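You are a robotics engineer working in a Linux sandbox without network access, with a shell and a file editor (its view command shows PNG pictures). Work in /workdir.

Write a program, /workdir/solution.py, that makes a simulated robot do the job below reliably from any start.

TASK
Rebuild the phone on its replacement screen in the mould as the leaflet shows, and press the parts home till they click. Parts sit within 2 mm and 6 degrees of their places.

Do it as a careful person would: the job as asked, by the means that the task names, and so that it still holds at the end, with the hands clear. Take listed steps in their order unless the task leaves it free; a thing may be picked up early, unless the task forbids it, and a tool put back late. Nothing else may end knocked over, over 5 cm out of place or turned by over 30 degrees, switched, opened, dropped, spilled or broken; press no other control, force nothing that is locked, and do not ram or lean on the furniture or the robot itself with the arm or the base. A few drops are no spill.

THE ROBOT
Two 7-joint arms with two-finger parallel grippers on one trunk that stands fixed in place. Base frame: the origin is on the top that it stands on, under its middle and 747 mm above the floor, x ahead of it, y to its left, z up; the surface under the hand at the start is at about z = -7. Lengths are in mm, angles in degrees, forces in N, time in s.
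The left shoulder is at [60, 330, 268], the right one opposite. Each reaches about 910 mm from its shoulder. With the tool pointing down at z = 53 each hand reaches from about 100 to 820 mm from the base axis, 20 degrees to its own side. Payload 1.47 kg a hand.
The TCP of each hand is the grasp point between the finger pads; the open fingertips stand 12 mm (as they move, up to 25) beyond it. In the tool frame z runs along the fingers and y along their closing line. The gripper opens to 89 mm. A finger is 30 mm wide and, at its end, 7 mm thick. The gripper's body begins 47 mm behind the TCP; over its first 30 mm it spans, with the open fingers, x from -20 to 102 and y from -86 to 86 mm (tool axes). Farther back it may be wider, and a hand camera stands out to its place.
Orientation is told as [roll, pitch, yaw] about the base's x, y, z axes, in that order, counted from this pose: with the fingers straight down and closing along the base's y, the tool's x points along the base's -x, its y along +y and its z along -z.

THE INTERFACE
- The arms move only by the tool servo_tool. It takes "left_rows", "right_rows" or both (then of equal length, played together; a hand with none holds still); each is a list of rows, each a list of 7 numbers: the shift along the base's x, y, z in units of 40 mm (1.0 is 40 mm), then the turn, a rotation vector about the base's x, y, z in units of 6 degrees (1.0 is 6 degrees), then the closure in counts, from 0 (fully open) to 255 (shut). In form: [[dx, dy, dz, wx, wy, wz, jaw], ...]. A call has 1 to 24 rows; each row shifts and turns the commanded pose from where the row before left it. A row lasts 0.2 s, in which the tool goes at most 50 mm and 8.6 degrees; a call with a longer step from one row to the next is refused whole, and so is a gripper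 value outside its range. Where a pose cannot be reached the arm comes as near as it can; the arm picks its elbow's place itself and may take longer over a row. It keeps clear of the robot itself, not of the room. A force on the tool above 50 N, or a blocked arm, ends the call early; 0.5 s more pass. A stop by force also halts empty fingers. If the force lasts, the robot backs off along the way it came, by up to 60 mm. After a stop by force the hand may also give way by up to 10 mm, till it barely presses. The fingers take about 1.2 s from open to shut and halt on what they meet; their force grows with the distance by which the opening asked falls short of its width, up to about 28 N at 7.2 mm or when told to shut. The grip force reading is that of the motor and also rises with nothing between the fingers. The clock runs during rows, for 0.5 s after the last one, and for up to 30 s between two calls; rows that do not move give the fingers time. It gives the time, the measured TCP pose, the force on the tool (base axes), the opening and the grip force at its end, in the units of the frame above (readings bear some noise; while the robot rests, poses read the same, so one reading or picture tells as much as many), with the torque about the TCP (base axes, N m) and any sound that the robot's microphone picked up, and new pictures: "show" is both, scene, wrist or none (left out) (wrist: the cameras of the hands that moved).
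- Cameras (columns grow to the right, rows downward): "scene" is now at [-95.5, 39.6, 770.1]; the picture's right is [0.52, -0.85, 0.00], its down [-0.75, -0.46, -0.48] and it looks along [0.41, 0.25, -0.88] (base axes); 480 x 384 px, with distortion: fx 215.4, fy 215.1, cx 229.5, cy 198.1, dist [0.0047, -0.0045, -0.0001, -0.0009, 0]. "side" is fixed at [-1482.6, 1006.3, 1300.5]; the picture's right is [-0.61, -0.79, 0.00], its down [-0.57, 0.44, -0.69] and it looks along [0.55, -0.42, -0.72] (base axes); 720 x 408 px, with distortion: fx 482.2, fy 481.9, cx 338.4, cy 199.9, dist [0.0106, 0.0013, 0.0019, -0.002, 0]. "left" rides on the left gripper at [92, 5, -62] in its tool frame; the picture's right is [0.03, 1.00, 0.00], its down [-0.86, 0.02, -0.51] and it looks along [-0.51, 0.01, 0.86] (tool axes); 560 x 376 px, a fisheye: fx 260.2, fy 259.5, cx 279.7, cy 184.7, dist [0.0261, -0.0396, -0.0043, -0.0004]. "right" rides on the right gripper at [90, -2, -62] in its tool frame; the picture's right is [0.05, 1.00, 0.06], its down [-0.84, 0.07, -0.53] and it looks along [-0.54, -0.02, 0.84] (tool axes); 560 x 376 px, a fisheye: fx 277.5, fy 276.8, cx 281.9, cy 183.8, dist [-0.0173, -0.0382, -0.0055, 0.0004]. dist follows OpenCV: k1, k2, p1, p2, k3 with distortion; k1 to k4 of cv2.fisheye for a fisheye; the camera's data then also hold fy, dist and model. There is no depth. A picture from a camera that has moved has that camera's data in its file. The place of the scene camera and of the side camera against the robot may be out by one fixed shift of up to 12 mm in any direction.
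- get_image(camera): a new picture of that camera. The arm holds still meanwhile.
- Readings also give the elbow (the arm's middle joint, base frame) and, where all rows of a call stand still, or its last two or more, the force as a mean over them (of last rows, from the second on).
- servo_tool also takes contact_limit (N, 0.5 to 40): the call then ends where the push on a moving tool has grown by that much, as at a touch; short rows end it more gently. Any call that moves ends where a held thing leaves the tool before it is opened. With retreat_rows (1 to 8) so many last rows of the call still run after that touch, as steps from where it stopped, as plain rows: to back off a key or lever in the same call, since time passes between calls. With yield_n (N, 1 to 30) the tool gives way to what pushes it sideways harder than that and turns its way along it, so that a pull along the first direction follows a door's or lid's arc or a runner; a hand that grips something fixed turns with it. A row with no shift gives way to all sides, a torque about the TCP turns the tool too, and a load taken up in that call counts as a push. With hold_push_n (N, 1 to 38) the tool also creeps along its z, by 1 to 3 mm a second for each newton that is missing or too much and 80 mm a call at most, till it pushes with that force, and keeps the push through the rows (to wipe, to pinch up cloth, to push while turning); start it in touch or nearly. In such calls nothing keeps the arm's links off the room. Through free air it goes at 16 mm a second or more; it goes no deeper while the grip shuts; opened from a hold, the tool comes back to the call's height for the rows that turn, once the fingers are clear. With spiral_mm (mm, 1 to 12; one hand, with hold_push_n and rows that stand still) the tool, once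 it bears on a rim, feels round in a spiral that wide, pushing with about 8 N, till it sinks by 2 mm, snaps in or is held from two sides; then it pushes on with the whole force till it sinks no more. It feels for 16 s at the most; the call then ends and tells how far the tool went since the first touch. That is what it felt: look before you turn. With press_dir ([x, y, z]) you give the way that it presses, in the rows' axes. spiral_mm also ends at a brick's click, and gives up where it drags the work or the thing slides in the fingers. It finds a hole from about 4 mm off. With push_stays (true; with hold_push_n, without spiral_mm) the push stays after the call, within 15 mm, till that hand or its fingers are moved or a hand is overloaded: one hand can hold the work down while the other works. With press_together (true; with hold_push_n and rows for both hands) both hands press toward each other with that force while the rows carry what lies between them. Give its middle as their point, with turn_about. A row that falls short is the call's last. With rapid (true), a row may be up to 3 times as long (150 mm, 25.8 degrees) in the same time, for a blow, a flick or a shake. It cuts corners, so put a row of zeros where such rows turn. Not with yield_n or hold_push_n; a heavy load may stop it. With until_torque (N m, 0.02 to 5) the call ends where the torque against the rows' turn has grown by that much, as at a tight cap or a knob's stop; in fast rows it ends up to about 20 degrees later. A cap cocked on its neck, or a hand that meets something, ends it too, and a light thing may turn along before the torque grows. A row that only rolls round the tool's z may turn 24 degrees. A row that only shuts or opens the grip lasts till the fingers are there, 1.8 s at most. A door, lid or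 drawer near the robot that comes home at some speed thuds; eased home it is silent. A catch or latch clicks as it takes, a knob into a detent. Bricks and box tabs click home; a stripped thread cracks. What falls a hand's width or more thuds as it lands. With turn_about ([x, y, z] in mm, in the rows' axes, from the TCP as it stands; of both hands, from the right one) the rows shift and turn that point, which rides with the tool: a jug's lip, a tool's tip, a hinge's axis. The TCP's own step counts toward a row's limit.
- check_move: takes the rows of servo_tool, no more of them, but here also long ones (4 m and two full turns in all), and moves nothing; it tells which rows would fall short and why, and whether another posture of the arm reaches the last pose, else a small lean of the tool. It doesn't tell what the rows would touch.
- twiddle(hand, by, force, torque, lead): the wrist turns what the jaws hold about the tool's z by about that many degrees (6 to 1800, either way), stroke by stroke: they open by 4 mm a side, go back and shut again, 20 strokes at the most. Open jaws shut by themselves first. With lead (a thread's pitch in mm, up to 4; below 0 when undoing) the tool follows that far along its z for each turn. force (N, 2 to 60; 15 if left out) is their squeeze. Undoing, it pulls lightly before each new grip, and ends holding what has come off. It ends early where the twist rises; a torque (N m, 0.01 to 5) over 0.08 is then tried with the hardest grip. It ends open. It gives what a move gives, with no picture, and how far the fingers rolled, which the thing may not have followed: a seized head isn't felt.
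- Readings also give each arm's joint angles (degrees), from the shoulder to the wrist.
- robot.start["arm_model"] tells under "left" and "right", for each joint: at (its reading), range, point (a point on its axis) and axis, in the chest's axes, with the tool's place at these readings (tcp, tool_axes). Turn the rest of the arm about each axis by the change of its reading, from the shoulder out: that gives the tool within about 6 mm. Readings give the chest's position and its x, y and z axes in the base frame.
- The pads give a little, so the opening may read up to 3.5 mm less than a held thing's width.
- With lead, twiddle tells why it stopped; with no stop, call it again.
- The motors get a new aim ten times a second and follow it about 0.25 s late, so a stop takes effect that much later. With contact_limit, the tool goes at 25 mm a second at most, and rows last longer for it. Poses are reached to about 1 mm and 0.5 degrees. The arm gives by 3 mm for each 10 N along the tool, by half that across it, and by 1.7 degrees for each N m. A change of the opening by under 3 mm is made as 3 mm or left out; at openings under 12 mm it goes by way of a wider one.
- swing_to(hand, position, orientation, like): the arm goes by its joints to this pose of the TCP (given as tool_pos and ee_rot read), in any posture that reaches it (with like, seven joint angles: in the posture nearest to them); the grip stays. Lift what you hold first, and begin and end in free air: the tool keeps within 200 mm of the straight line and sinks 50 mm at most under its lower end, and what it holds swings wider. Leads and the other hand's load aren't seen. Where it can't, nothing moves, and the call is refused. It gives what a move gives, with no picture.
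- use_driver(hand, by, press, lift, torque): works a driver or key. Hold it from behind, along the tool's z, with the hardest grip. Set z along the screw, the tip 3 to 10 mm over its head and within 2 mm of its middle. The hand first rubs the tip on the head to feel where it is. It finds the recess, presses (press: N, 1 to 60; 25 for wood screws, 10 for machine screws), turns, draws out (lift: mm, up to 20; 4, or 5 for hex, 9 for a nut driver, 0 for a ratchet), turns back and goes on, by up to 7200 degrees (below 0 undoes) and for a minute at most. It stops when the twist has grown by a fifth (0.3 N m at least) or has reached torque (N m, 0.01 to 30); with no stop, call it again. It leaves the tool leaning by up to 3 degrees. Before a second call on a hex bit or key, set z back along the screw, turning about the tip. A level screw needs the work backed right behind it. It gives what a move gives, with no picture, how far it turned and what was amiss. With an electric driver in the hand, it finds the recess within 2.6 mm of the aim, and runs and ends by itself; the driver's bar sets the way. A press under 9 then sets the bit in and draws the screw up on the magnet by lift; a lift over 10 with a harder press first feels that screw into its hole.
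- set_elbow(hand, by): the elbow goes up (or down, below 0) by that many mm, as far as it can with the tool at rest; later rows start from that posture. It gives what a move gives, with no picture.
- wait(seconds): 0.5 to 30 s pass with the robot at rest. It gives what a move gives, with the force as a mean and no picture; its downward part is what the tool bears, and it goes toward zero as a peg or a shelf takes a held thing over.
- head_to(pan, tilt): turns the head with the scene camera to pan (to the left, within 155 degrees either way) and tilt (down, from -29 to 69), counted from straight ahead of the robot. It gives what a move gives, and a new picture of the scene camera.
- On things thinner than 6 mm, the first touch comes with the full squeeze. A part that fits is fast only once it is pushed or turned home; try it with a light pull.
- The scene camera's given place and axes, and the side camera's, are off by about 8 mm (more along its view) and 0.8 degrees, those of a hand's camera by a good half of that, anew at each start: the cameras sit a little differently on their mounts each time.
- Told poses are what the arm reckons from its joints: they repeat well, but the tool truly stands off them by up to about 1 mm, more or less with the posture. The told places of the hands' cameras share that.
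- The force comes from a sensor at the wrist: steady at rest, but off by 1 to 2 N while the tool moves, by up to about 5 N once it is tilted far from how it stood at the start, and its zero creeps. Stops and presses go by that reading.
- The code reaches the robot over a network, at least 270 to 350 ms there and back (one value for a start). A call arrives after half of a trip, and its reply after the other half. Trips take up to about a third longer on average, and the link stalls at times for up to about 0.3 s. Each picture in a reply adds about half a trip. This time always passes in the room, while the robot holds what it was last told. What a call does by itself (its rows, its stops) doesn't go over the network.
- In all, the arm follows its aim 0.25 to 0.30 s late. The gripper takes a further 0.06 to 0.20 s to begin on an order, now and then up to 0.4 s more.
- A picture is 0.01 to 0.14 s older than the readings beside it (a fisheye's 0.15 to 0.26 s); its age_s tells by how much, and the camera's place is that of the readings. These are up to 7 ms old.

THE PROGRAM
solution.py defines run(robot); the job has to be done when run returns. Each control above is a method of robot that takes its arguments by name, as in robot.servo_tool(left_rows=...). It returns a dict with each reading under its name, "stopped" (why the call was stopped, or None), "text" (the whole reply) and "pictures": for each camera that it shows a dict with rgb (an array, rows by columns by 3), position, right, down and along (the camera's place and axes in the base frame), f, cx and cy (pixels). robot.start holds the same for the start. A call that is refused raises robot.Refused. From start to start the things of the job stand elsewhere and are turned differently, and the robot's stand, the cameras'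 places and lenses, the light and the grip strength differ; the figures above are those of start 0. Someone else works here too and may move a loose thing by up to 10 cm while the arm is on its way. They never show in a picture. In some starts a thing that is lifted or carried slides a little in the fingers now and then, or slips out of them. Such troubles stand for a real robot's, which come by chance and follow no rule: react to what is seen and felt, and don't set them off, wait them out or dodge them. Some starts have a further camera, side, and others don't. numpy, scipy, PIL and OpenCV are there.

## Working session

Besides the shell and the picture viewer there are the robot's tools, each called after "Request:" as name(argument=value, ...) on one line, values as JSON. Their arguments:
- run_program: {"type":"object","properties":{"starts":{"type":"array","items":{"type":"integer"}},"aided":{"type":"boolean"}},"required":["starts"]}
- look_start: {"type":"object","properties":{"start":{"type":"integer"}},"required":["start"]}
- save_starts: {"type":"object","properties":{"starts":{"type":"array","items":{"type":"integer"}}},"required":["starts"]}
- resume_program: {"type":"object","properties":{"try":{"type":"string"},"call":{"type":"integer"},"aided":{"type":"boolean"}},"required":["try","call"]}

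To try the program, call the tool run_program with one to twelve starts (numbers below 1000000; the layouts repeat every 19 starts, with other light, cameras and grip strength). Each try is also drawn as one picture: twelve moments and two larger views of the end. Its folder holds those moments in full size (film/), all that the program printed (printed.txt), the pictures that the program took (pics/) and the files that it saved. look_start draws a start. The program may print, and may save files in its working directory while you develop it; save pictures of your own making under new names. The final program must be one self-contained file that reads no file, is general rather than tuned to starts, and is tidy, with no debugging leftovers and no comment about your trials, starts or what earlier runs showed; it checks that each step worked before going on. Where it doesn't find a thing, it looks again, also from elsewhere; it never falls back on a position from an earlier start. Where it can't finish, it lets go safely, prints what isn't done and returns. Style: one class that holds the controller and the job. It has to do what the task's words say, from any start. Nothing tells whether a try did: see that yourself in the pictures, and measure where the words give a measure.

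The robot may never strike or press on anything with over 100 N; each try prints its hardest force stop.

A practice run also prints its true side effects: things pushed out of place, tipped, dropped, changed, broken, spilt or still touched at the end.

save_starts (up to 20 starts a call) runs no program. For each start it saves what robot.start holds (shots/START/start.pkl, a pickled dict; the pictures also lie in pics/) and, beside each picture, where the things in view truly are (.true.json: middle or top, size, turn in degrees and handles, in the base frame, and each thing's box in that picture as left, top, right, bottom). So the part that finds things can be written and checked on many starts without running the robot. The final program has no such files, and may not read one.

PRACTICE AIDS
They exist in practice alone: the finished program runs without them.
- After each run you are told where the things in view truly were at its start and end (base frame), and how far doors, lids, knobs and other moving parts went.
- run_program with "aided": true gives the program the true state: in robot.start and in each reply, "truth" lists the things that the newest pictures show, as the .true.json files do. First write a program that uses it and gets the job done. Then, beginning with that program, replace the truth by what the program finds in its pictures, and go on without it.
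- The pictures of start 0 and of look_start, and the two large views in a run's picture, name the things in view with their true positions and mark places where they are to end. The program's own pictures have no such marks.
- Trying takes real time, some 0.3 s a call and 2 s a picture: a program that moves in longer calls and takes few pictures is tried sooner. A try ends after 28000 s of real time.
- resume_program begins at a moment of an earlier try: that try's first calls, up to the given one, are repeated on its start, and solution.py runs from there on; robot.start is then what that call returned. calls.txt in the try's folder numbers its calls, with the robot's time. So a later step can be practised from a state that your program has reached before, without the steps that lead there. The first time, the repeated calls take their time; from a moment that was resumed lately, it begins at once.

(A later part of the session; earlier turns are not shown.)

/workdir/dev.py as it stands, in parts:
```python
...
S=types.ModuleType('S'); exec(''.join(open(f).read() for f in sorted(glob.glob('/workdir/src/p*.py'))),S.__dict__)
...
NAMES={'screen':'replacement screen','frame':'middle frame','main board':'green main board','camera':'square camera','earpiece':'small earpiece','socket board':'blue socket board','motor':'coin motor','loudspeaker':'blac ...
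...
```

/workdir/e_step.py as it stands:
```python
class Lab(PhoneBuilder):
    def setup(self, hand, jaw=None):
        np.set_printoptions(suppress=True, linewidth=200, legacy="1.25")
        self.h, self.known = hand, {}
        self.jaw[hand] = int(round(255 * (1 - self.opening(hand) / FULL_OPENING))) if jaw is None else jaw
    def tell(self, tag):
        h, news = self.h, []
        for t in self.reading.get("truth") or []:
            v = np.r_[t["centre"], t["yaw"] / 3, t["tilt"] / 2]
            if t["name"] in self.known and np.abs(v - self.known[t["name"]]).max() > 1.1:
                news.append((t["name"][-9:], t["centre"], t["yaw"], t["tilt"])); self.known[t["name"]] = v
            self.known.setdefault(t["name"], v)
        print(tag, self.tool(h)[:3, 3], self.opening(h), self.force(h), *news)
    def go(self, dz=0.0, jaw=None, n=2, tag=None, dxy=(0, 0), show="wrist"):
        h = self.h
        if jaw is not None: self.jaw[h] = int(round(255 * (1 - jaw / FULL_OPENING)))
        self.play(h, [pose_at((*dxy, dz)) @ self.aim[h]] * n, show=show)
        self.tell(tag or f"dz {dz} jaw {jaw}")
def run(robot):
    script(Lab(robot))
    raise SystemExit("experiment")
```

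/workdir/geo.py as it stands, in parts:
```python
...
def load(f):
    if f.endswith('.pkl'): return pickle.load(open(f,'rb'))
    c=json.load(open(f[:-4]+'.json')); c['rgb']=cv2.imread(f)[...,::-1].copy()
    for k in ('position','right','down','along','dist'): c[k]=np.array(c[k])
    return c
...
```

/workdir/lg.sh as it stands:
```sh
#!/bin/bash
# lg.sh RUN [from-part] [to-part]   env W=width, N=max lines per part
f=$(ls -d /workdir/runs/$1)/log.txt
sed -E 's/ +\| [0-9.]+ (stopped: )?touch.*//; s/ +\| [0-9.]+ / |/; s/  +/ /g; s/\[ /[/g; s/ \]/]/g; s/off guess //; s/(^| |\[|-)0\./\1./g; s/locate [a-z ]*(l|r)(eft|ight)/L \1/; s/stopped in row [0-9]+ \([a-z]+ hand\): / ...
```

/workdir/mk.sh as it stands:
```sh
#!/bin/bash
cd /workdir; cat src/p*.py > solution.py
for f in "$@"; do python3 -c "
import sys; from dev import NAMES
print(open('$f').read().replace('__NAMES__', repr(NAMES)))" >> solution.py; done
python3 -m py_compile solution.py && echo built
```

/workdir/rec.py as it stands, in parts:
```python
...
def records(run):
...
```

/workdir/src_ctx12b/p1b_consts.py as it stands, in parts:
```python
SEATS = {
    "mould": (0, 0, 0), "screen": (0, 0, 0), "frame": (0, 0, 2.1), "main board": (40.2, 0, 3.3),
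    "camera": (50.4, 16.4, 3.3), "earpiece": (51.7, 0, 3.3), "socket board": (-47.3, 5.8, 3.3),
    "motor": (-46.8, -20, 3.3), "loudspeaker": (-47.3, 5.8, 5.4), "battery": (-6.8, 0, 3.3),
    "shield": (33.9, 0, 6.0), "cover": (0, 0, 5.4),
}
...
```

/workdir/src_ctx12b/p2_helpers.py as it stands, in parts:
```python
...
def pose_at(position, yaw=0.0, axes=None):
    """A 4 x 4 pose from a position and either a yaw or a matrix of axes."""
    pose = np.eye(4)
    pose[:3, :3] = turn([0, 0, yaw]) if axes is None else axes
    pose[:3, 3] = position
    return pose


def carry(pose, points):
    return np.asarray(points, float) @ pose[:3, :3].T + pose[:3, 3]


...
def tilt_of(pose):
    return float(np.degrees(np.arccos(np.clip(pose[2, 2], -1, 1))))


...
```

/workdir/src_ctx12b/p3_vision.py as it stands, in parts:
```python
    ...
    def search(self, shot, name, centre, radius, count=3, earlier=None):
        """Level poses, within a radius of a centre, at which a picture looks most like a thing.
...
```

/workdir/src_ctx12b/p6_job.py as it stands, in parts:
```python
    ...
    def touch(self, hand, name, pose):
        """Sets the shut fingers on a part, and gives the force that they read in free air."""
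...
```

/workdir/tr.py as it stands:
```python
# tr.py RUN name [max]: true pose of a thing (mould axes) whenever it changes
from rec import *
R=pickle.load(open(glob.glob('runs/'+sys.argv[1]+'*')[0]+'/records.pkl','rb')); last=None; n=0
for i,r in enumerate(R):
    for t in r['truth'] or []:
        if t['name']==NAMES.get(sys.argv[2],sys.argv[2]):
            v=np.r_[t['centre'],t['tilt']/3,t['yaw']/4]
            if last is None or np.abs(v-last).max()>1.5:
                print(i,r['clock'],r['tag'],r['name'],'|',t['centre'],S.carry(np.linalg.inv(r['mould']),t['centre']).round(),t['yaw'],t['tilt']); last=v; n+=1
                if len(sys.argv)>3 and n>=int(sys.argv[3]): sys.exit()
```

```bash
cd /workdir && cat > u83.py <<'EOF'
import glob,re,collections
import numpy as np
st=collections.defaultdict(list)
for f in sorted(glob.glob('runs/0[4-6]*/log.txt')):
    if int(f[5:8])<46: continue
    part=None; txt=open(f).read()
    txt=re.sub(r' +\| [0-9.]+ (stopped: )?touch[^\n]*\n','',txt); txt=re.sub(r' +\| [0-9.]+ stopped in[^\n]*\n','',txt)
    for l in txt.split('\n'):
        if l.startswith('=='): part=' '.join(l.split()[1:-1])
        m=re.search(r'held (\S+) (\S+) \[([^\]]*)\]',l)
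        if m: held=(float(m[1]),np.array(m[3].split(),float))
        m=re.search(r'put (\d) (True|False) \[([^\]]*)\] fall (\S+)',l)
        if m:
            st[part].append((f[5:19],m[2]=='True',np.array(m[3].split(),float),float(m[4]),held))
for p,v in st.items():
    h=np.array([x[4][1] for x in v])
    print(p,len(v),'touched',sum(x[1] for x in v),'fall',np.percentile([x[3] for x in v],[10,50,90]).round(1),'held x',np.percentile(h[:,0],[5,25,50,75,95]).round(1),'|x|>.9',(np.abs(h[:,:3]).max(1)>.9).mean().round(2))
    if p not in('screen','frame','cover'):
        for x in v:
            if x[1]: print('     ',x[0],x[2],x[3],x[4][0],x[4][1][:3])
EOF
python3 u83.py
```

```text
screen 77 touched 51 fall [ 0.   0.  11.1] held x [-1.  -0.4 -0.1  0.1  0.6] |x|>.9 0.12
frame 77 touched 64 fall [ 0.   2.1 11.1] held x [-0.6 -0.3 -0.1  0.4  0.7] |x|>.9 0.04
main board 66 touched 27 fall [ 5.1  6.2 13.2] held x [-1.2 -0.6 -0.2  0.2  1.1] |x|>.9 0.21
      046_start114/l [ 0.22 -0.12  0.19] 5.4 0.74 [ 0.16 -0.25 -0.  ]
      046_start117/l [0.17 0.31 0.17] 5.9 0.69 [ 0.15  0.08 -0.05]
      046_start118/l [ 0.59 -0.84  0.66] 5.6 0.76 [-0.13 -0.36 -0.16]
      046_start120/l [0.38 0.   0.36] 5.0 0.77 [-0.66 -0.27 -0.21]
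      046_start121/l [-0.29  0.21  0.35] 5.0 0.74 [ 0.67 -0.24 -0.34]
      046_start129/l [0.3  0.12 0.58] 5.6 0.68 [-0.02 -0.21 -0.12]
      048_start117/l [ 0.87 -0.19  0.5 ] 5.9 0.68 [ 0.53  0.02 -0.03]
      048_start120/l [-0.14 -0.28  0.17] 5.8 0.77 [-0.23 -0.28 -0.15]
      050_start1002/ [0.09 0.32 0.05] 5.7 0.79 [ 1.41 -0.57  0.09]
      050_start1005/ [ 0.13 -0.73 -0.16] 5.9 0.77 [-0.62 -0.08 -0.01]
      052_start1025/ [ 0.35 -0.43 -0.02] 5.0 0.63 [ 0.04 -0.4  -2.1 ]
      052_start1032/ [0.22 0.17 0.34] 6.0 0.72 [ 0.76  0.24 -0.02]
      053_start1029/ [0.2  0.11 0.11] 6.7 0.71 [0.97 0.17 0.13]
      053_start1030/ [-0.68 -0.8   0.12] 5.5 0.76 [-0.29 -0.53  0.14]
      053_start1033/ [-0.09  0.06  0.31] 5.5 0.78 [-0.03 -0.17 -0.05]
      055_start1030/ [ 0.05 -0.17 -0.15] 5.9 0.77 [-1.19 -0.2   0.29]
      056_start1030/ [ 0.21 -0.67  0.37] 5.4 0.77 [-0.06 -0.15 -0.07]
      059_start1029/ [ 0.5  -0.02  0.19] 5.7 0.66 [ 1.22 -0.05  0.1 ]
      059_start1032/ [0.09 0.19 0.46] 5.9 0.74 [ 0.75 -0.17 -0.05]
      062_start3003/ [-0.51 -0.15  0.05] 5.6 0.76 [-0.41 -0.2  -0.14]
      062_start3004/ [-0.3   0.19  0.18] 5.6 0.79 [-0.03 -0.27 -0.09]
      062_start3005/ [0.12 0.32 0.01] 7.5 0.61 [-1.53 -0.05 -0.28]
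      062_start3007/ [-0.63  0.58  0.36] 5.3 0.73 [-0.29 -0.6  -0.34]
      062_start3009/ [ 0.07 -0.01  0.12] 5.2 0.74 [-0.56 -0.1  -0.07]
      062_start3011/ [ 0.28 -0.39  0.35] 5.5 0.74 [ 0.61 -0.43  0.06]
      062_start3016/ [-0.28 -0.01  0.1 ] 5.9 0.61 [ 0.53 -0.47  0.02]
      062_start3024/ [0.12 0.13 0.25] 6.3 0.74 [ 0.5  -0.14 -0.11]
camera 73 touched 7 fall [2.3 4.7 6.1] held x [-0.9 -0.4 -0.   0.3  1.4] |x|>.9 0.16
      048_start113/l [ 0.   -0.27  0.7 ] 0.0 -0.34 [ 0.49 -0.01  0.42]
      048_start114/l [ 0.6  -0.13 -0.45] 0.0 0.41 [ 0.31  0.   -0.02]
      048_start117/l [ 0.3  -0.2   0.02] 0.3 0.47 [-0.11 -0.06  0.  ]
      048_start120/l [ 0.08 -0.09  0.01] 2.1 0.71 [-0.02  0.51  0.04]
      048_start120/l [-0.07 -0.69  2.17] 3.8 0.64 [ 2.13 -0.01 -0.07]
      055_start2006/ [ 0.05  0.22 -0.33] 5.8 0.75 [-0.42 -0.   -0.02]
      055_start2025/ [-0.1  -0.18  0.35] 3.3 0.7 [-0.09  0.27  0.  ]
earpiece 66 touched 12 fall [2.7 3.9 5.4] held x [-0.2 -0.1 -0.   0.   0.2] |x|>.9 0.18
      046_start120/l [ 0.23  0.03 -0.47] 4.1 0.51 [-0.02  0.45 -0.03]
      048_start113/l [-0.11 -0.6   0.37] 1.4 0.71 [-0.04  0.02  0.01]
      048_start117/l [-0.1  -0.35  0.27] 1.4 0.79 [-0.16  0.87  0.02]
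      048_start120/l [ 0.2  -0.82  0.55] 0.6 0.77 [ 0.02  0.1  -0.  ]
      053_start1029/ [ 0.67  0.09 -0.13] 5.4 0.58 [ 0.15 -0.73  0.02]
      053_start1031/ [ 0.77  0.81 -0.14] 4.8 0.66 [-0.09  0.03 -0.  ]
      055_start1034/ [0.19 0.32 0.39] 4.1 0.86 [-0.2  -0.08 -0.04]
      055_start2006/ [0.09 0.15 0.79] 2.7 0.7 [-0.01  0.51  0.02]
      055_start2025/ [ 0.26 -0.01  0.42] 2.9 0.54 [-0.02 -0.52 -0.02]
      056_start1030/ [-0.18 -0.73 -0.06] 4.3 0.54 [ 0.26  0.22 -0.07]
      056_start2006/ [-0.07  0.78  0.41] 2.7 0.67 [0.02 0.71 0.03]
      062_start3010/ [0.22 0.44 7.2 ] 3.9 0.85 [ 0.04 -1.63 -0.07]
socket board 64 touched 16 fall [ 4.   6.5 12.7] held x [-1.1 -0.5 -0.1  0.2  1. ] |x|>.9 0.19
      046_start117/l [0.54 0.02 0.4 ] 5.1 0.79 [ 0.7   0.07 -0.12]
      046_start120/l [0.43 0.28 0.65] 5.8 0.84 [ 0.31  0.42 -0.08]
      046_start129/l [-0.14  0.01  0.26] 5.1 0.79 [-0.48  0.24 -0.02]
      048_start113/l [-0.65  0.62 -0.65] 2.7 0.59 [ 0.41 -1.39  0.05]
      048_start120/l [0.1  0.26 0.93] 0.3 0.71 [ 0.23  0.48 -0.04]
      048_start120/l [-0.34 -0.12 -0.05] 3.0 0.8 [-2.27  0.26 -0.07]
      052_start1024/ [0.2  0.45 0.3 ] 6.3 0.7 [-0.06  0.16 -0.03]
      052_start1025/ [-0.51  0.49  0.49] 5.7 0.81 [-0.12  0.25 -0.04]
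      052_start1032/ [-1.21 -0.17  0.47] 6.1 0.79 [ 0.14  0.05 -0.09]
      052_start1035/ [0.11 0.37 0.09] 8.0 0.77 [ 1.04 -0.43 -0.14]
      056_start1030/ [ 0.07  0.69 -0.43] 6.1 0.63 [-0.1  -0.01 -0.08]
      059_start1029/ [0.01 0.54 0.47] 6.4 0.78 [ 0.04  0.13 -0.07]
      059_start1032/ [-0.2   0.05 -0.  ] 6.0 0.79 [ 0.17 -0.07 -0.08]
      062_start3004/ [-0.6   0.36  0.01] 6.1 0.8 [-0.93  0.01  0.01]
      062_start3015/ [ 0.15 -0.47 -0.65] 7.9 0.81 [ 0.01  0.5  -0.18]
      062_start3024/ [-0.46  0.77  0.47] 6.5 0.78 [-0.31  0.2  -0.03]
motor 63 touched 3 fall [0.1 5.  7.3] held x [-0.1 -0.   0.   0.1  0.1] |x|>.9 0.4
      048_start113/l [-0.18 -0.06 -0.38] 0.0 0.6 [-0.03  1.34  0.03]
      048_start114/l [ 0.33 -0.17  0.12] 0.7 0.78 [ 0.04 -1.17  0.02]
      053_start1029/ [ 0.24 -0.12  0.42] 2.5 0.36 [-1.38 -0.09  0.03]
loudspeaker 54 touched 20 fall [0.2 2.7 5.9] held x [-0.7 -0.1  0.1  0.3  1.3] |x|>.9 0.2
      046_start114/l [-0.13 -0.36 -0.26] 2.4 0.68 [-0.82 -0.14 -0.16]
      046_start117/l [0.   0.68 0.57] 2.1 0.8 [ 0.19 -0.12 -0.19]
      046_start118/l [-0.02 -0.73  1.29] 0.5 0.9 [ 0.21  0.53 -0.08]
      046_start129/l [ 0.61 -0.4   0.1 ] 1.5 0.71 [ 0.3  -0.26 -0.09]
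      048_start113/l [-0.62 -0.05 -0.58] 0.0 0.85 [ 0.58 -0.02 -0.18]
      048_start113/l [ 0.12  0.07 -0.09] 0.0 0.77 [ 0.51  0.22 -0.11]
      048_start120/l [-0.4   0.07 -0.24] 1.1 0.81 [ 0.19 -0.07 -0.04]
      050_start1005/ [-0.17 -1.17  0.31] 1.8 0.71 [ 1.31  0.06 -0.12]
      052_start1024/ [ 0.04 -0.1   1.49] 1.3 0.73 [ 0.12 -0.11 -0.23]
      052_start1025/ [-0.1   0.21  0.44] 2.7 0.77 [-0.58 -0.12 -0.08]
      052_start1032/ [-0.51 -0.77  0.05] 2.4 0.74 [ 0.88  0.24 -0.06]
      052_start1035/ [-0.28 -1.28 -0.56] 2.3 0.7 [ 0.75 -0.04 -0.24]
      053_start1029/ [-0.05 -0.36 -0.02] 2.5 0.78 [-0.71 -0.07 -0.14]
      056_start1030/ [0.91 0.42 0.46] 0.7 0.86 [-0.06  1.03  0.  ]
      059_start1020/ [ 0.15 -0.31 -0.67] 4.9 0.73 [ 0.05 -0.6  -0.17]
      059_start1032/ [-0.01 -0.09 -0.13] 2.8 0.69 [ 0.51  0.47 -0.03]
      062_start3002/ [ 0.19 -1.35 -0.19] 2.1 0.7 [ 1.6  -0.23 -0.2 ]
      062_start3004/ [0.26 0.04 0.36] 2.1 0.81 [-0.44 -0.23 -0.13]
      062_start3009/ [-0.52 -0.71 -0.47] 1.2 0.88 [0.28 1.89 0.21]
      062_start3024/ [ 0.1  -0.16  0.58] 2.7 0.82 [-1.18  0.02 -0.  ]
battery 47 touched 28 fall [1.6 2.3 8.3] held x [-0.6 -0.3  0.   0.3  0.7] |x|>.9 0.06
      046_start114/l [0.17 0.21 0.77] 1.8 0.56 [-0.44 -0.37 -0.06]
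      046_start117/l [ 0.4  -0.01  0.62] 1.7 0.56 [ 0.32 -0.1  -0.17]
      046_start118/l [ 0.09 -0.14  0.42] 2.0 0.63 [-0.54 -0.18 -0.02]
      046_start120/l [0.01 0.26 0.51] 2.0 0.57 [-0.03 -0.23 -0.19]
      046_start121/l [-0.    0.08  0.29] 1.6 0.61 [-0.66  0.32  0.44]
      046_start129/l [0.06 0.19 0.14] 2.0 0.62 [-0.02 -0.08  0.27]
      050_start1005/ [ 0.   -0.44  0.  ] 3.1 0.61 [0.46 0.01 0.74]
      051_start1003/ [ 0.01 -0.    0.82] 1.7 0.54 [ 0.15  0.13 -0.04]
      052_start1024/ [-0.12  0.34  0.48] 1.6 0.59 [-0.43 -0.    0.17]
      052_start1025/ [0.78 0.16 0.48] 2.8 0.61 [-0.92  0.18 -0.08]
      052_start1032/ [-0.37  0.01  0.56] 1.6 0.59 [ 0.19 -0.54 -0.01]
      052_start1035/ [ 0.93  0.39 -0.1 ] 2.5 0.6 [ 0.3  -0.06  0.47]
      053_start1029/ [-0.37  0.41  0.17] 1.7 0.55 [-0.01 -0.32  0.07]
      056_start1030/ [ 0.12 -0.17  0.23] 1.7 0.58 [-0.32  0.03  0.09]
      056_start2008/ [-0.26 -0.38  0.24] 7.6 0.58 [ 0.3  -0.1  -0.29]
      056_start2022/ [ 0.08 -0.27  0.28] 8.3 0.59 [-0.29  0.24  0.13]
      056_start2098/ [0.69 0.2  0.43] 8.5 0.61 [ 0.61 -0.1   0.03]
      059_start1020/ [0.21 0.15 0.2 ] 7.2 0.63 [ 0.65  0.02 -0.28]
      059_start1029/ [0.24 0.13 0.74] 1.8 0.56 [-0.13 -0.08  0.32]
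      059_start1032/ [ 0.21 -0.14  0.4 ] 2.0 0.59 [-0.35 -0.31  0.02]
      059_start2003/ [-0.    0.05  0.18] 8.5 0.57 [0.42 0.28 0.21]
      059_start2022/ [0.33 0.85 0.17] 8.6 0.61 [0.48 0.25 0.3 ]
      062_start3002/ [-0.16 -0.11  0.32] 2.3 0.56 [-0.67 -0.14  0.47]
      062_start3003/ [ 0.02 -0.6   1.74] 0.8 0.53 [ 1.04 -0.31 -0.67]
      062_start3004/ [ 0.32 -0.4   0.34] 1.9 0.57 [ 0.12 -0.22  0.2 ]
      062_start3011/ [-0.49  0.43  0.35] 1.3 0.59 [-0.24 -0.1   0.27]
      062_start3016/ [ 0.33 -0.49  0.3 ] 1.8 0.58 [-0.17 -0.01  0.25]
      062_start3024/ [0.11 0.27 0.46] 1.7 0.56 [-0.6  -0.07  0.07]
shield 51 touched 28 fall [0.8 1.5 6.5] held x [-0.4 -0.   0.2  0.7  1.4] |x|>.9 0.16
      046_start114/l [0.31 0.05 1.84] 1.2 0.53 [ 0.06 -0.08 -0.05]
      046_start118/l [0.01 0.26 0.6 ] 1.1 0.53 [ 0.38 -0.08  0.04]
      046_start120/l [-0.04  0.48  0.11] 0.7 0.5 [ 0.24  0.02 -0.04]
      046_start121/l [-0.41  0.26  0.15] 1.1 0.5 [ 0.34 -0.05  0.02]
      046_start129/l [-0.25  0.14  0.47] 1.2 0.51 [-0.01 -0.11  0.  ]
      048_start113/l [0.22 0.37 1.98] 0.0 0.74 [-1.16  0.02  0.76]
      048_start117/l [0.23 0.54 0.25] 0.0 0.73 [ 0.67 -0.2   0.03]
      048_start117/l [ 0.17 -0.    0.3 ] 1.4 0.69 [ 0.16 -0.2   0.22]
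      048_start120/l [0.39 0.1  0.57] 0.0 0.64 [0.11 0.07 0.14]
      048_start120/l [0.03 0.   1.17] 0.0 0.57 [-0.34 -0.11 -0.1 ]
      050_start1002/ [-0.02 -0.12  0.44] 1.2 0.61 [ 1.56 -0.15  0.21]
      050_start1005/ [ 0.02 -0.43  0.26] 1.0 0.72 [ 0.8  -0.22  0.02]
      052_start1032/ [0.21 0.31 0.56] 0.8 0.63 [ 0.86 -0.21 -0.21]
      052_start1035/ [ 0.27 -0.59  0.27] 1.7 0.57 [ 1.09 -0.08  0.34]
      053_start1029/ [-0.07 -0.08  0.19] 1.1 0.72 [ 0.73 -0.07  0.14]
      053_start1036/ [-0.43  0.37  0.33] 1.0 0.76 [0.89 0.07 0.02]
      056_start1030/ [0.33 0.32 0.27] 0.8 0.75 [0.06 0.   0.19]
      056_start2098/ [ 0.7  -0.55  1.51] 6.6 0.63 [ 0.67  0.07 -0.07]
      059_start1032/ [0.4  0.02 0.31] 1.3 0.65 [ 0.28 -0.15 -0.21]
      059_start1034/ [-0.07  0.24  0.41] 6.5 0.63 [0.15 0.08 0.06]
      059_start2008/ [0.2  0.34 0.41] 3.7 0.77 [ 0.82 -0.   -0.02]
      059_start2022/ [ 0.6  -0.21  0.85] 6.1 0.74 [0.52 0.16 0.03]
      062_start3002/ [ 0.01  0.09 -0.75] 2.8 0.64 [-0.07 -0.14 -0.05]
      062_start3003/ [ 0.12 -0.38  0.09] 0.9 0.69 [ 1.29 -0.09  0.08]
      062_start3004/ [ 0.39  0.43 -0.06] 1.1 0.67 [ 0.02 -0.12 -0.07]
      062_start3011/ [0.33 0.16 0.12] 1.5 0.71 [ 0.44 -0.04  0.29]
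      062_start3016/ [-0.69  0.03  0.18] 0.8 0.68 [ 0.35 -0.05  0.23]
      062_start3024/ [0.58 0.11 0.36] 1.4 0.73 [-0.37 -0.11  0.06]
cover 42 touched 31 fall [ 0.   0.  11.2] held x [-1.1 -0.7 -0.4  0.1  0.4] |x|>.9 0.21
```

```bash
cd /workdir && cat > e_s.py <<'EOF'
def script(B):
    B.setup("left", 255); B.go()
    for _ in range(11):
        B.go(-0.5); print("   ", B.reading.get("heard"), B.reading["left_ft_torque"])
EOF
./mk.sh e_step.py e_s.py
```

```text
built
```

Request:
resume_program(try="062_start3002", call=368, aided=true)

```text
start 3002: the program crashed; ended at 1120 s after 12 calls; force stops 0; side effects: rb speaker is still touched; picture: runs/067_start3002/film.png
truly, at the start (base frame, mm): replacement screen middle [263.0, 535.0, 10.0], turned 166.0 degrees; small earpiece middle [193.0, -14.0, 10.0], turned 91.0 degrees; coin motor middle [295.0, -57.0, 10.0], turned 88.0 degrees; middle frame middle [247.0, 445.0, 10.0], turned 145.0 degrees; green main board middle [267.0, 38.0, 10.0], turned -52.0 degrees; square camera middle [214.0, -66.0, 11.0], turned -93.0 degrees; blue socket board middle [174.0, 45.0, 10.0], turned 126.0 degrees; black loudspeaker middle [159.0, 108.0, 10.0], turned 101.0 degrees; flat battery middle [241.0, 114.0, 11.0], turned -73.0 degrees; steel shield middle [283.0, -13.0, 9.0], turned -84.0 degrees; blue rear cover middle [280.0, 618.0, 7.0], turned -17.0 degrees; leaflet middle [536.0, 251.0, 117.0], turned -73.0 degrees; component rest middle [225.0, 30.0, 1.0], turned -73.0 degrees; shell rest middle [262.0, 531.0, 1.0], turned -102.0 degrees
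truly, at the end (base frame, mm): replacement screen middle [294.0, 284.0, 15.0], turned -91.0 degrees; small earpiece middle [293.0, 233.0, 19.0], turned -91.0 degrees; coin motor middle [274.0, 330.0, 19.0], turned 73.0 degrees; middle frame middle [294.0, 284.0, 18.0], turned -91.0 degrees; green main board middle [294.0, 244.0, 19.0], turned -89.0 degrees; square camera middle [310.0, 234.0, 20.0], turned 180.0 degrees; blue socket board middle [300.0, 331.0, 19.0], turned -91.0 degrees; black loudspeaker middle [300.0, 333.0, 25.0], turned -91.0 degrees; flat battery middle [241.0, 115.0, 11.0], turned -73.0 degrees; steel shield middle [283.0, -13.0, 9.0], turned -84.0 degrees; blue rear cover middle [280.0, 618.0, 7.0], turned -17.0 degrees; shell rest middle [262.0, 532.0, 1.0], turned -102.0 degrees; leaflet middle [536.0, 251.0, 117.0], turned -73.0 degrees; component rest middle [225.0, 30.0, 1.0], turned -73.0 degrees
dz 0.0 jaw None [300.5 332.9  51.1] 32.3 [-0.3  0.4  0. ]
dz -0.5 jaw None [300.4 332.9  50. ] 32.3 [-0.1  0.2 -0.1]
    None [-0.03, -0.02, 0.01]
dz -0.5 jaw None [300.5 332.9  50. ] 32.3 [-0.3  0.4  0.4]
    None [-0.05, -0.05, 0.01]
dz -0.5 jaw None [300.4 332.8  48.9] 32.3 [-0.3  0.7  0.1] ('udspeaker', [300.0, 333.0, 27.0], -91.0, 0)
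    None [-0.1, -0.05, 0.01]
dz -0.5 jaw None [300.4 332.8  48.9] 32.3 [-0.2  0.5  0.4]
    None [-0.07, -0.04, 0.01]
dz -0.5 jaw None [300.5 332.9  47.9] 32.3 [0.1 0.7 0.2]
    None [-0.1, 0.01, 0.01]
dz -0.5 jaw None [300.5 332.9  48. ] 32.3 [-0.1  0.5  0.3]
    None [-0.07, -0.02, 0.01]
dz -0.5 jaw None [300.4 332.9  46.9] 32.3 [-0.2  0.4  0.1] ('udspeaker', [300.0, 333.0, 25.0], -91.0, 0)
    None [-0.06, -0.03, 0.01]
dz -0.5 jaw None [300.4 332.9  46.9] 32.3 [-0.1  0.3  0.2]
    None [-0.04, -0.03, 0.01]
dz -0.5 jaw None [300.7 332.9  46.6] 32.3 [-0.1  0.5  2.4]
    None [-0.04, 0.02, 0.01]
dz -0.5 jaw None [300.6 332.9  46.6] 32.3 [0.6 0.2 2.6]
    None [-0.01, 0.0, 0.0]
dz -0.5 jaw None [300.6 332.9  46.6] 32.3 [0.8 0.2 2.5]
    None [-0.02, 0.02, -0.01]
experiment
```

```bash
cd /workdir && cat > e_s.py <<'EOF'
def script(B):
    B.setup("left", 255); B.go()
    fr = lambda: print("      ", [(t["name"][-6:], t["centre"], t["tilt"]) for t in B.reading["truth"] if any(k in t["name"] for k in ("loudsp", "frame"))], B.reading.get("heard"))
    B.go(-2.0); B.go(-2.0); fr()
    for _ in range(3):
        B.go(dxy=(0, -0.8), tag="y-"); fr()
    for _ in range(4):
        B.go(dxy=(0, 0.8), tag="y+"); fr()
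EOF
./mk.sh e_step.py e_s.py
```

```text
built
```

Request:
resume_program(try="062_start3002", call=368, aided=true)

```text
start 3002: the program crashed; ended at 1117 s after 10 calls; force stops 0; side effects: rb speaker is still touched; picture: runs/068_start3002/film.png
truly, at the start (base frame, mm): replacement screen middle [263.0, 535.0, 10.0], turned 166.0 degrees; small earpiece middle [193.0, -14.0, 10.0], turned 91.0 degrees; coin motor middle [295.0, -57.0, 10.0], turned 88.0 degrees; middle frame middle [247.0, 445.0, 10.0], turned 145.0 degrees; green main board middle [267.0, 38.0, 10.0], turned -52.0 degrees; square camera middle [214.0, -66.0, 11.0], turned -93.0 degrees; blue socket board middle [174.0, 45.0, 10.0], turned 126.0 degrees; black loudspeaker middle [159.0, 108.0, 10.0], turned 101.0 degrees; flat battery middle [241.0, 114.0, 11.0], turned -73.0 degrees; steel shield middle [283.0, -13.0, 9.0], turned -84.0 degrees; blue rear cover middle [280.0, 618.0, 7.0], turned -17.0 degrees; leaflet middle [536.0, 251.0, 117.0], turned -73.0 degrees; component rest middle [225.0, 30.0, 1.0], turned -73.0 degrees; shell rest middle [262.0, 531.0, 1.0], turned -102.0 degrees
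truly, at the end (base frame, mm): replacement screen middle [294.0, 284.0, 15.0], turned -91.0 degrees; small earpiece middle [293.0, 233.0, 19.0], turned -91.0 degrees; coin motor middle [274.0, 330.0, 19.0], turned 73.0 degrees; middle frame middle [294.0, 284.0, 18.0], turned -91.0 degrees; green main board middle [294.0, 244.0, 19.0], turned -89.0 degrees; square camera middle [310.0, 234.0, 20.0], turned 180.0 degrees; blue socket board middle [300.0, 331.0, 19.0], turned -91.0 degrees; black loudspeaker middle [300.0, 334.0, 25.0], turned -91.0 degrees; flat battery middle [241.0, 115.0, 11.0], turned -73.0 degrees; steel shield middle [283.0, -13.0, 9.0], turned -84.0 degrees; blue rear cover middle [280.0, 618.0, 7.0], turned -17.0 degrees; shell rest middle [262.0, 532.0, 1.0], turned -102.0 degrees; leaflet middle [536.0, 251.0, 117.0], turned -73.0 degrees; component rest middle [225.0, 30.0, 1.0], turned -73.0 degrees
dz 0.0 jaw None [300.5 332.9  51.1] 32.3 [-0.3  0.4  0. ]
dz -2.0 jaw None [300.4 332.9  48.9] 32.3 [-0.1  0.3 -0.1] ('udspeaker', [300.0, 333.0, 27.0], -91.0, 0)
dz -2.0 jaw None [300.3 332.8  46.8] 32.3 [-0.1  0.7  0. ] ('udspeaker', [300.0, 333.0, 25.0], -91.0, 0)
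       [(' frame', [294.0, 284.0, 18.0], 0), ('peaker', [300.0, 333.0, 25.0], 0)] None
y- [300.3 332.8  46.8] 32.3 [ 0.   0.7 -0.1]
       [(' frame', [294.0, 284.0, 18.0], 0), ('peaker', [300.0, 333.0, 25.0], 0)] None
y- [299.7 331.6  46.9] 32.3 [-0.1  0.7 -0.1] ('udspeaker', [300.0, 331.0, 25.0], -91.0, 0)
       [(' frame', [294.0, 284.0, 18.0], 0), ('peaker', [300.0, 331.0, 25.0], 0)] None
y- [300.4 330.7  46.9] 32.3 [-0.2  0.7  0. ]
       [(' frame', [294.0, 284.0, 18.0], 0), ('peaker', [300.0, 330.0, 25.0], 0)] None
y+ [299.7 331.6  46.9] 32.3 [ 0.   0.6 -0.1]
       [(' frame', [294.0, 284.0, 18.0], 0), ('peaker', [300.0, 331.0, 25.0], 0)] None
y+ [300.2 332.9  46.8] 32.3 [-0.2  0.5  0.1] ('udspeaker', [300.0, 333.0, 25.0], -91.0, 0)
       [(' frame', [294.0, 284.0, 18.0], 0), ('peaker', [300.0, 333.0, 25.0], 0)] None
y+ [300.2 332.8  46.8] 32.3 [-0.1  0.3  0.2]
       [(' frame', [294.0, 284.0, 18.0], 0), ('peaker', [300.0, 333.0, 25.0], 0)] None
y+ [299.8 334.   46.7] 32.3 [-0.1  0.7  0.1]
       [(' frame', [294.0, 284.0, 18.0], 0), ('peaker', [300.0, 334.0, 25.0], 0)] None
experiment
```

```bash
cd /workdir && cat > u84.py <<'EOF'
# loose parts that moved after they were seated
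from rec import *
tot=0
for d in sorted(glob.glob('runs/0[4-6]*')):
    if int(d[5:8])<42: continue
    try: R=pickle.load(open(d+'/records.pkl','rb'))
    except Exception: continue
    tot+= any('shield' in r['seated'] for r in R)
    for name in ('earpiece','motor'):
        last=None
        for i,r in enumerate(R):
            if name not in r['seated']: last=None; continue
            for t in r['truth'] or []:
                if t['name']==NAMES[name]:
                    v=np.r_[t['centre'],t['tilt']/3]
                    if last is not None and np.abs(v-last).max()>1.6: print(d,name,r['clock'],r['tag'],r['name'],last,v)
                    last=v
print(tot)
EOF
python3 u84.py; cat > e_s.py <<'EOF'
def script(B):
    B.setup("left", 255); B.go()
    fr = lambda: print("      ", [(t["name"][-6:], t["centre"], t["tilt"]) for t in B.reading["truth"] if any(k in t["name"] for k in ("loudsp", "frame"))], B.reading.get("heard"))
    B.go(-2.0); B.go(-2.0);  B.go(dxy=(0, -1.6), tag="y-"); fr()
    for _ in range(3):
        B.go(-0.8); fr()
    for _ in range(3):
        B.go(dxy=(0, 0.8), tag="y+"); fr()
EOF
./mk.sh e_step.py e_s.py
```

```text
runs/042_start61 earpiece 3028.0 locate socket board [256. -83.  31.   4.] [255.   -81.    30.     3.67]
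runs/042_start61 earpiece 3170.9 locate motor [254.   -80.    30.     3.67] [253.   -82.    30.     3.67]
runs/042_start61 earpiece 3359.4 locate motor [253. -81.  30.   3.] [260.   -85.    31.     1.67]
runs/042_start61 earpiece 3397.7 locate motor [260.   -85.    31.     1.67] [259.   -81.    30.     3.33]
runs/042_start61 earpiece 3425.0 locate motor [259.   -81.    30.     3.33] [171.  23.  -3.   0.]
runs/042_start61 motor 3582.1 locate loudspeaker [226.    16.    21.     1.67] [226.    12.    22.     1.67]
runs/042_start61 motor 3903.7 locate loudspeaker [226.    11.    21.     1.67] [229.   -12.    23.     1.67]
runs/042_start61 motor 4051.1 locate loudspeaker [229.   -11.    23.     1.67] [234.   -18.    23.     1.67]
runs/042_start61 motor 5547.8 locate shield [234.   -18.    23.     1.67] [231.   -15.    23.     1.33]
runs/042_start61 motor 5886.2 locate earpiece [230.   -13.    23.     1.33] [230.  -9.  23.   1.]
runs/046_start129 earpiece 1313.4 locate shield [315. -44.  23.   0.] [315. -46.  23.   0.]
runs/046_start129 earpiece 1460.1 locate cover [315. -46.  23.   0.] [313. -46.  23.   0.]
runs/048_start120 motor 3499.6 locate loudspeaker [274. 314.  25.   0.] [275. 310.  27.  60.]
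runs/050_start1002 motor 1112.8 locate loudspeaker [291. -21.  20.   0.] [289.   -20.    21.     4.67]
runs/050_start1002 motor 1348.5 locate shield [290. -20.  21.   4.] [291. -20.  20.   0.]
runs/052_start1035 earpiece 1035.2 locate loudspeaker [291. -56.  22.   0.] [291. -56.  23.   5.]
runs/052_start1035 motor 1129.4 locate battery [266.    41.    23.     3.33] [267.  40.  22.   0.]
runs/053_start1029 earpiece 979.0 locate loudspeaker [261. 135.  25.   0.] [261. 135.  25.   6.]
runs/053_start1029 earpiece 1096.0 locate battery [261. 136.  25.   6.] [260. 135.  24.   0.]
runs/059_start1032 earpiece 1034.0 locate loudspeaker [285. 213.  25.   0.] [284.   210.    27.     6.67]
runs/059_start1032 motor 1508.6 locate cover [274. 314.  25.   0.] [274. 316.  25.   0.]
runs/062_start3002 earpiece 1116.9 locate loudspeaker [293. 233.  19.   0.] [187. 218.  -6.   0.]
runs/062_start3002 motor 1116.9 locate loudspeaker [274. 330.  19.   0.] [138. 364.  -6.   0.]
56
built
```

Request:
resume_program(try="062_start3002", call=368, aided=true)

```text
start 3002: the program crashed; ended at 1117 s after 10 calls; force stops 0; side effects: rb speaker is still touched; picture: runs/069_start3002/film.png
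truly, at the start (base frame, mm): replacement screen middle [263.0, 535.0, 10.0], turned 166.0 degrees; small earpiece middle [193.0, -14.0, 10.0], turned 91.0 degrees; coin motor middle [295.0, -57.0, 10.0], turned 88.0 degrees; middle frame middle [247.0, 445.0, 10.0], turned 145.0 degrees; green main board middle [267.0, 38.0, 10.0], turned -52.0 degrees; square camera middle [214.0, -66.0, 11.0], turned -93.0 degrees; blue socket board middle [174.0, 45.0, 10.0], turned 126.0 degrees; black loudspeaker middle [159.0, 108.0, 10.0], turned 101.0 degrees; flat battery middle [241.0, 114.0, 11.0], turned -73.0 degrees; steel shield middle [283.0, -13.0, 9.0], turned -84.0 degrees; blue rear cover middle [280.0, 618.0, 7.0], turned -17.0 degrees; leaflet middle [536.0, 251.0, 117.0], turned -73.0 degrees; component rest middle [225.0, 30.0, 1.0], turned -73.0 degrees; shell rest middle [262.0, 531.0, 1.0], turned -102.0 degrees
truly, at the end (base frame, mm): replacement screen middle [294.0, 284.0, 15.0], turned -91.0 degrees; small earpiece middle [293.0, 233.0, 20.0], turned -91.0 degrees; coin motor middle [274.0, 331.0, 19.0], turned 74.0 degrees; middle frame middle [294.0, 284.0, 19.0], turned -91.0 degrees; green main board middle [294.0, 245.0, 20.0], turned -89.0 degrees; square camera middle [310.0, 234.0, 21.0], turned 180.0 degrees; blue socket board middle [300.0, 331.0, 19.0], turned -91.0 degrees; black loudspeaker middle [300.0, 332.0, 25.0], turned -91.0 degrees; flat battery middle [241.0, 115.0, 11.0], turned -73.0 degrees; steel shield middle [283.0, -13.0, 9.0], turned -84.0 degrees; blue rear cover middle [280.0, 618.0, 7.0], turned -17.0 degrees; shell rest middle [262.0, 532.0, 1.0], turned -102.0 degrees; leaflet middle [536.0, 251.0, 117.0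], turned -73.0 degrees; component rest middle [225.0, 30.0, 1.0], turned -73.0 degrees
dz 0.0 jaw None [300.5 332.9  51.1] 32.3 [-0.3  0.4  0. ]
dz -2.0 jaw None [300.4 332.9  48.9] 32.3 [-0.1  0.3 -0.1] ('udspeaker', [300.0, 333.0, 27.0], -91.0, 0)
dz -2.0 jaw None [300.3 332.8  46.8] 32.3 [-0.2  0.6  0.2] ('udspeaker', [300.0, 333.0, 25.0], -91.0, 0)
y- [299.8 331.6  46.9] 32.3 [-0.3  0.7  0.1] ('udspeaker', [300.0, 331.0, 25.0], -91.0, 0)
       [(' frame', [294.0, 284.0, 18.0], 0), ('peaker', [300.0, 331.0, 25.0], 0)] None
dz -0.8 jaw None [300.  331.6  46.5] 32.3 [-0.1  0.4  2.3]
       [(' frame', [294.0, 284.0, 18.0], 0), ('peaker', [300.0, 331.0, 25.0], 0)] None
dz -0.8 jaw None [300.  331.5  46.5] 32.3 [-0.3  0.6  3.6]
       [(' frame', [294.0, 284.0, 18.0], 0), ('peaker', [300.0, 331.0, 25.0], 0)] None
dz -0.8 jaw None [300.1 331.5  46.4] 32.3 [-1.4  0.4  6.8]
       [(' frame', [294.0, 284.0, 18.0], 0), ('peaker', [300.0, 331.0, 25.0], 0)] None
y+ [300.1 331.7  46.5] 32.3 [-0.9 -2.8  6.6]
       [(' frame', [294.0, 284.0, 18.0], 0), ('peaker', [300.0, 331.0, 25.0], 0)] None
y+ [300.3 331.9  46.4] 32.3 [-2.2 -4.6  7.5]
       [(' frame', [294.0, 284.0, 18.0], 0), ('peaker', [300.0, 332.0, 25.0], 0)] None
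y+ [300.6 332.2  46.5] 32.3 [-1.6 -7.4  7.4]
       [(' frame', [294.0, 284.0, 19.0], 0), ('peaker', [300.0, 332.0, 25.0], 0)] None
experiment
```

```bash
cd /workdir
for r in 050_start1002 052_start1035 053_start1029 059_start1032; do echo $r; ./lg.sh $r loudspeaker battery | grep -v "^ way\|^ ll"; python3 - <<EOF
from rec import *
R=pickle.load(open('runs/$r/records.pkl','rb'))
print([(r['tag'],r['clock']) for r in R if r['name']=='loudspeaker'])
EOF
done
```

```text
050_start1002
== loudspeaker 1024.2
 L r {0: .94} 2 [-. -.2 -.4 . . 2.] z -7.43
 held .81 .84 [.05 -.64 .06 -. . -.09] put 0 False [.05 .19 .05] fall 3.3
 L r {0: .87,180: -.32} 4 [-. 1.2 -.5 -. . .1] z 6.14
 offset [-.28 2.61 .84 -. .01 -.37]
 rest ('right',2) .0 touch 0 .72 slid [2.9 .3 .4] [1.8 .6 1.6 .4] [3.1 .6 2.9]
 L r {0: .87,180: .22} 4 [-.1 -1.1 -.3 . . -.7] z 6.22
 offset [-.09 -.45 .92 -.01 .01 -.91]
 rest ('right',2) .0 touch 0 1.84 |heard: snap,pop
pressed [-1. -2. 24.] [.17 -.32 .04] True
 |heard: snap
 L r {0: .87,180: .18} 4 [. .6 -1.1 . . .1] z 5.25
 offset [-.02 .09 -.06 -.01 .02 -.82]
[('locate', 1043.7), ('pre', 1051.5), ('held', 1068.6), ('locate', 1085.4), ('locate', 1112.8), ('locate', 1146.5)]
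052_start1035
== loudspeaker 974.2
 L r {0: .93} 2 [-.6 .9 .2 . . .7] z -7.34
 held .7 .9 [.75 -.04 -.24 . . -.6] put 0 True [-.28 -1.28 -.56] fall 2.3
 L r {0: .8,180: -.27} 4 [.6 -.3 -.7 . . .4] z 5.93
 offset [-.34 .23 .65 -.01 .03 .37]
 rest ('right',2) .0 touch 0 1.44 |heard: snap
pressed [-1. -3. 15.] [-.16 .02 -.06] True
 L r {0: .82,180: -.23} 4 [.3 -. -.8 . . .7] z 5.13
 offset [-.04 .11 -.14 -.01 .03 1.1]
[('locate', 991.3), ('pre', 1000.4), ('held', 1017.6), ('locate', 1035.2), ('locate', 1066.6)]
053_start1029
== loudspeaker 911.7
 L l {0: .89} 2 [-.1 -1. -.7 -. -. -1.9] z -7.79
 held .78 .89 [-.71 -.07 -.14 -. -. .04] put 1 True [-.05 -.36 -.02] fall 2.5
 L l {0: .79,180: .08} 4 [1. .3 .7 -. . -.6] z 7.03
 offset [.21 .19 1.48 -.02 . -.61]
 rest ('left',2) .0 touch 0 2.11 |heard: snap,pop
pressed [-4. 2. 26.] [-.24 .42 .11] True
 |heard: snap
 L l {0: .82,180: .22} 4 [-.3 -.3 -1.5 . . -.1] z 5.61
 offset [.04 -.07 .06 -.02 -. -.79]
[('locate', 928.8), ('pre', 938.7), ('held', 959.4), ('locate', 979.0), ('locate', 1013.3)]
059_start1032
== loudspeaker 972.9
 L l {0: .9} 2 [-1.7 -.5 .1 -. . -1.5] z -7.12
 held .69 .88 [.51 .47 -.03 -. . -.28] put 0 True [-.01 -.09 -.13] fall 2.8
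 L l {0: .85,180: .01} 4 [1. -.7 .1 . . .2] z 6.74
 offset [.39 -.24 1.22 -.02 .02 .44]
 rest ('left',2) .0 touch 0 2.03 |heard: snap
 |heard: pop
 |heard: snap
 |the force on the tool passed its limit at 50 N
pressed [-1. -1. 3.] [.38 -.36 .63] True
 L l {0: .87,180: .08} 4 [-.1 .2 -1.3 . . .4] z 5.55
 offset [.21 .02 .04 -.02 .02 .44]
[('locate', 992.9), ('pre', 1001.3), ('held', 1018.0), ('locate', 1034.0), ('locate', 1069.2)]
```

```bash
cd /workdir && N=8 W=190 ./lg.sh 062_start3005 camera earpiece; sed -n 178,188p runs/062_start3005/calls.txt; python3 tr.py 062_start3005 camera 5; cat > u85.py <<'EOF'
# outcome of each lay-in of a small part against its fall
from rec import *
import re
rows=[]
for d in sorted(glob.glob('runs/0[4-9]*')):
    if int(d[5:8])<46 or d[5:8]=='048': continue
    try: R=pickle.load(open(d+'/records.pkl','rb'))
    except Exception: continue
    falls=re.findall(r'put (\d) (True|False) \[([^\]]*)\] fall (\S+)',open(d+'/log.txt').read())
    H=[i for i,r in enumerate(R) if r['tag']=='held']
    if len(H)!=len(falls): continue
    for i,f in zip(H,falls):
        r=R[i]
        if r['name'] not in S.POCKETED or not r['truth'] or i+1>=len(R): continue
        t0=[t for t in r['truth'] if t['name']==NAMES[r['name']]]; t1=[t for t in R[i+1]['truth'] if t['name']==NAMES[r['name']]]
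        seat=r['mould']@r['phone']@S.pose_at(np.multiply(S.SEATS[r['name']],r['scale']))
        off=S.carry(np.linalg.inv(seat),t1[0]['centre']) if t1 else np.array([99,99,99.])
        rows.append((r['name'],d[5:],float(f[3]),round(S.tilt_of(r['shots'][0]['tool'])),t0[0]['tilt'] if t0 else -1,f[1][0],t1[0]['tilt'] if t1 else -1,np.hypot(*off[:2]).round(1)))
for n in S.POCKETED:
    v=[x for x in rows if x[0]==n]
    for lo,hi in((0,3),(3,4.5),(4.5,5.5),(5.5,20)):
        w=[x for x in v if lo<=x[2]<hi]
        print(n,lo,hi,len(w),'flat',sum(x[6]<4 and x[7]<2.5 for x in w),'tilted',sum(4<=x[6]<30 and x[7]<4 for x in w),'bad',[x[1:] for x in w if x[6]>=30 or x[7]>=4])
EOF
python3 u85.py | sed 's/np.float64//g'
```

```text
== camera 520.1
 L l {0: .91} 2 [1.2 -. -.6 . -. 4.3] z -7.42
 way left (0,0,0,90,0,0,4.6,0) 4.8 risk .0 r 329 297
 ll .87 1.0 [.07 -.13 -.] grip False [.33 .73 -.85] 10.8 10.8 [-.5 -.4 .] lifted 10.8 [. -.1 -.2]
 held .75 .74 [-.03 .09 -.04 -. . .06] put 0 False [-. -.01 -.87] fall 5.5
 L l 180 {0: .3,90: .1,180: .68} 18 [.4 1.6 -.3 5.2 2.8 -2.1] z 4.19
 way left (0,180,9,0,0,0,.1,0) 4.0 risk .0 r 297 245
 ll .57 1.0 [-.06 -.05 .] grip True [.07 -1. 5.36] 10.8 .0 [-1.7 1.1 3.6] lifted .0 [.1 . .]
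178 556.8 s servo_tool
179 562.5 s servo_tool
180 563.7 s servo_tool
181 565.6 s servo_tool
182 567.5 s servo_tool
183 569.2 s servo_tool
184 570.7 s servo_tool
185 572.9 s servo_tool
186 578.8 s servo_tool
187 580.2 s servo_tool
188 590.9 s check_move
0 59.2 cal mould | [388.0, 313.0, 14.0] [-166.  -18.   -5.] 47.0 0
23 563.7 held camera | [273.0, 125.0, 35.0] [52. 15. 16.] 139.0 0
24 580.2 locate camera | [275.0, 124.0, 26.0] [52. 18.  7.] -44.0 170
26 649.6 locate camera | [276.0, 125.0, 26.0] [50. 19.  7.] -38.0 177
29 722.3 locate camera | [273.0, 124.0, 26.0] [53. 17.  7.] -35.0 177
camera 0 3 0 flat 0 tilted 0 bad []
camera 3 4.5 19 flat 19 tilted 0 bad []
camera 4.5 5.5 21 flat 20 tilted 0 bad []
camera 5.5 20 22 flat 21 tilted 0 bad [('062_start3005', 5.5, 0, 0, 'F', 170, (0.6))]
earpiece 0 3 5 flat 5 tilted 0 bad []
earpiece 3 4.5 32 flat 29 tilted 3 bad []
earpiece 4.5 5.5 17 flat 16 tilted 1 bad []
earpiece 5.5 20 5 flat 4 tilted 1 bad []
motor 0 3 1 flat 1 tilted 0 bad []
motor 3 4.5 12 flat 12 tilted 0 bad []
motor 4.5 5.5 13 flat 8 tilted 5 bad []
motor 5.5 20 26 flat 25 tilted 1 bad []
```

```bash
cd /workdir && cat > e_s.py <<'EOF'
def script(B):
    B.setup("left", 255)
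    fr = lambda: print("      ", [(t["name"][-6:], t["centre"], t["yaw"], t["tilt"]) for t in B.reading.get("truth") or [] if any(k in t["name"] for k in ("camera", "frame"))], B.reading.get("heard"))
    B.tell("start"); fr()
    B.go(jaw=17.8); fr()
    B.go(3.0); fr()
    B.go(10.0); fr()
EOF
./mk.sh e_step.py e_s.py
```

```text
built
```

Request:
resume_program(try="062_start3005", call=182, aided=true)

```text
start 3005: the program crashed; ended at 573 s after 3 calls; force stops 0; side effects: the hand isn't clear of rb screen; picture: runs/070_start3005/film.png
truly, at the start (base frame, mm): replacement screen middle [144.0, -64.0, 12.0], turned 135.0 degrees; small earpiece middle [428.0, 350.0, 13.0], turned -137.0 degrees; coin motor middle [439.0, 237.0, 13.0], turned 48.0 degrees; middle frame middle [81.0, -135.0, 13.0], turned 140.0 degrees; green main board middle [503.0, 304.0, 13.0], turned -148.0 degrees; square camera middle [388.0, 313.0, 14.0], turned 47.0 degrees; blue socket board middle [517.0, 433.0, 13.0], turned 41.0 degrees; black loudspeaker middle [471.0, 389.0, 13.0], turned 65.0 degrees; flat battery middle [571.0, 358.0, 14.0], turned 21.0 degrees; steel shield middle [470.0, 269.0, 13.0], turned -161.0 degrees; blue rear cover middle [213.0, 10.0, 10.0], turned 140.0 degrees; leaflet middle [582.0, 71.0, 122.0], turned -137.0 degrees; component rest middle [483.0, 340.0, 4.0], turned -137.0 degrees; shell rest middle [147.0, -60.0, 4.0], turned -133.0 degrees
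truly, at the end (base frame, mm): replacement screen middle [295.0, 176.0, 20.0], turned -130.0 degrees; small earpiece middle [428.0, 350.0, 13.0], turned -137.0 degrees; coin motor middle [439.0, 237.0, 13.0], turned 48.0 degrees; middle frame middle [295.0, 176.0, 23.0], turned -130.0 degrees; green main board middle [268.0, 144.0, 24.0], turned -131.0 degrees; square camera middle [275.0, 124.0, 26.0], turned -44.0 degrees; blue socket board middle [517.0, 433.0, 13.0], turned 41.0 degrees; black loudspeaker middle [471.0, 389.0, 13.0], turned 65.0 degrees; flat battery middle [571.0, 358.0, 14.0], turned 21.0 degrees; steel shield middle [470.0, 269.0, 13.0], turned -161.0 degrees; blue rear cover middle [213.0, 10.0, 10.0], turned 140.0 degrees; shell rest middle [147.0, -60.0, 4.0], turned -133.0 degrees; leaflet middle [582.0, 71.0, 122.0], turned -137.0 degrees; component rest middle [483.0, 340.0, 4.0], turned -137.0 degrees
start [274.6 124.3  51.4] 10.8 [-0.3 -0.3 -0.2]
       [(' frame', [295.0, 176.0, 23.0], -130.0, 0), ('camera', [275.0, 125.0, 30.0], 140.0, 0)] None
dz 0.0 jaw 17.8 [274.4 124.5  51.5] 17.6 [-1.6  0.6  0.4] ('re camera', [275.0, 124.0, 26.0], -44.0, 170)
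       [(' frame', [295.0, 176.0, 23.0], -130.0, 0), ('camera', [275.0, 124.0, 26.0], -44.0, 170)] None
dz 3.0 jaw None [274.6 124.5  54.9] 18.0 [-0.5 -0.3 -0.3]
       [(' frame', [295.0, 176.0, 23.0], -130.0, 0), ('camera', [275.0, 124.0, 26.0], -44.0, 170)] None
dz 10.0 jaw None [274.  123.8  64.5] 18.0 [-0.5 -0.2 -0.2]
       [(' frame', [295.0, 176.0, 23.0], -130.0, 0), ('camera', [275.0, 124.0, 26.0], -44.0, 170)] None
experiment
```

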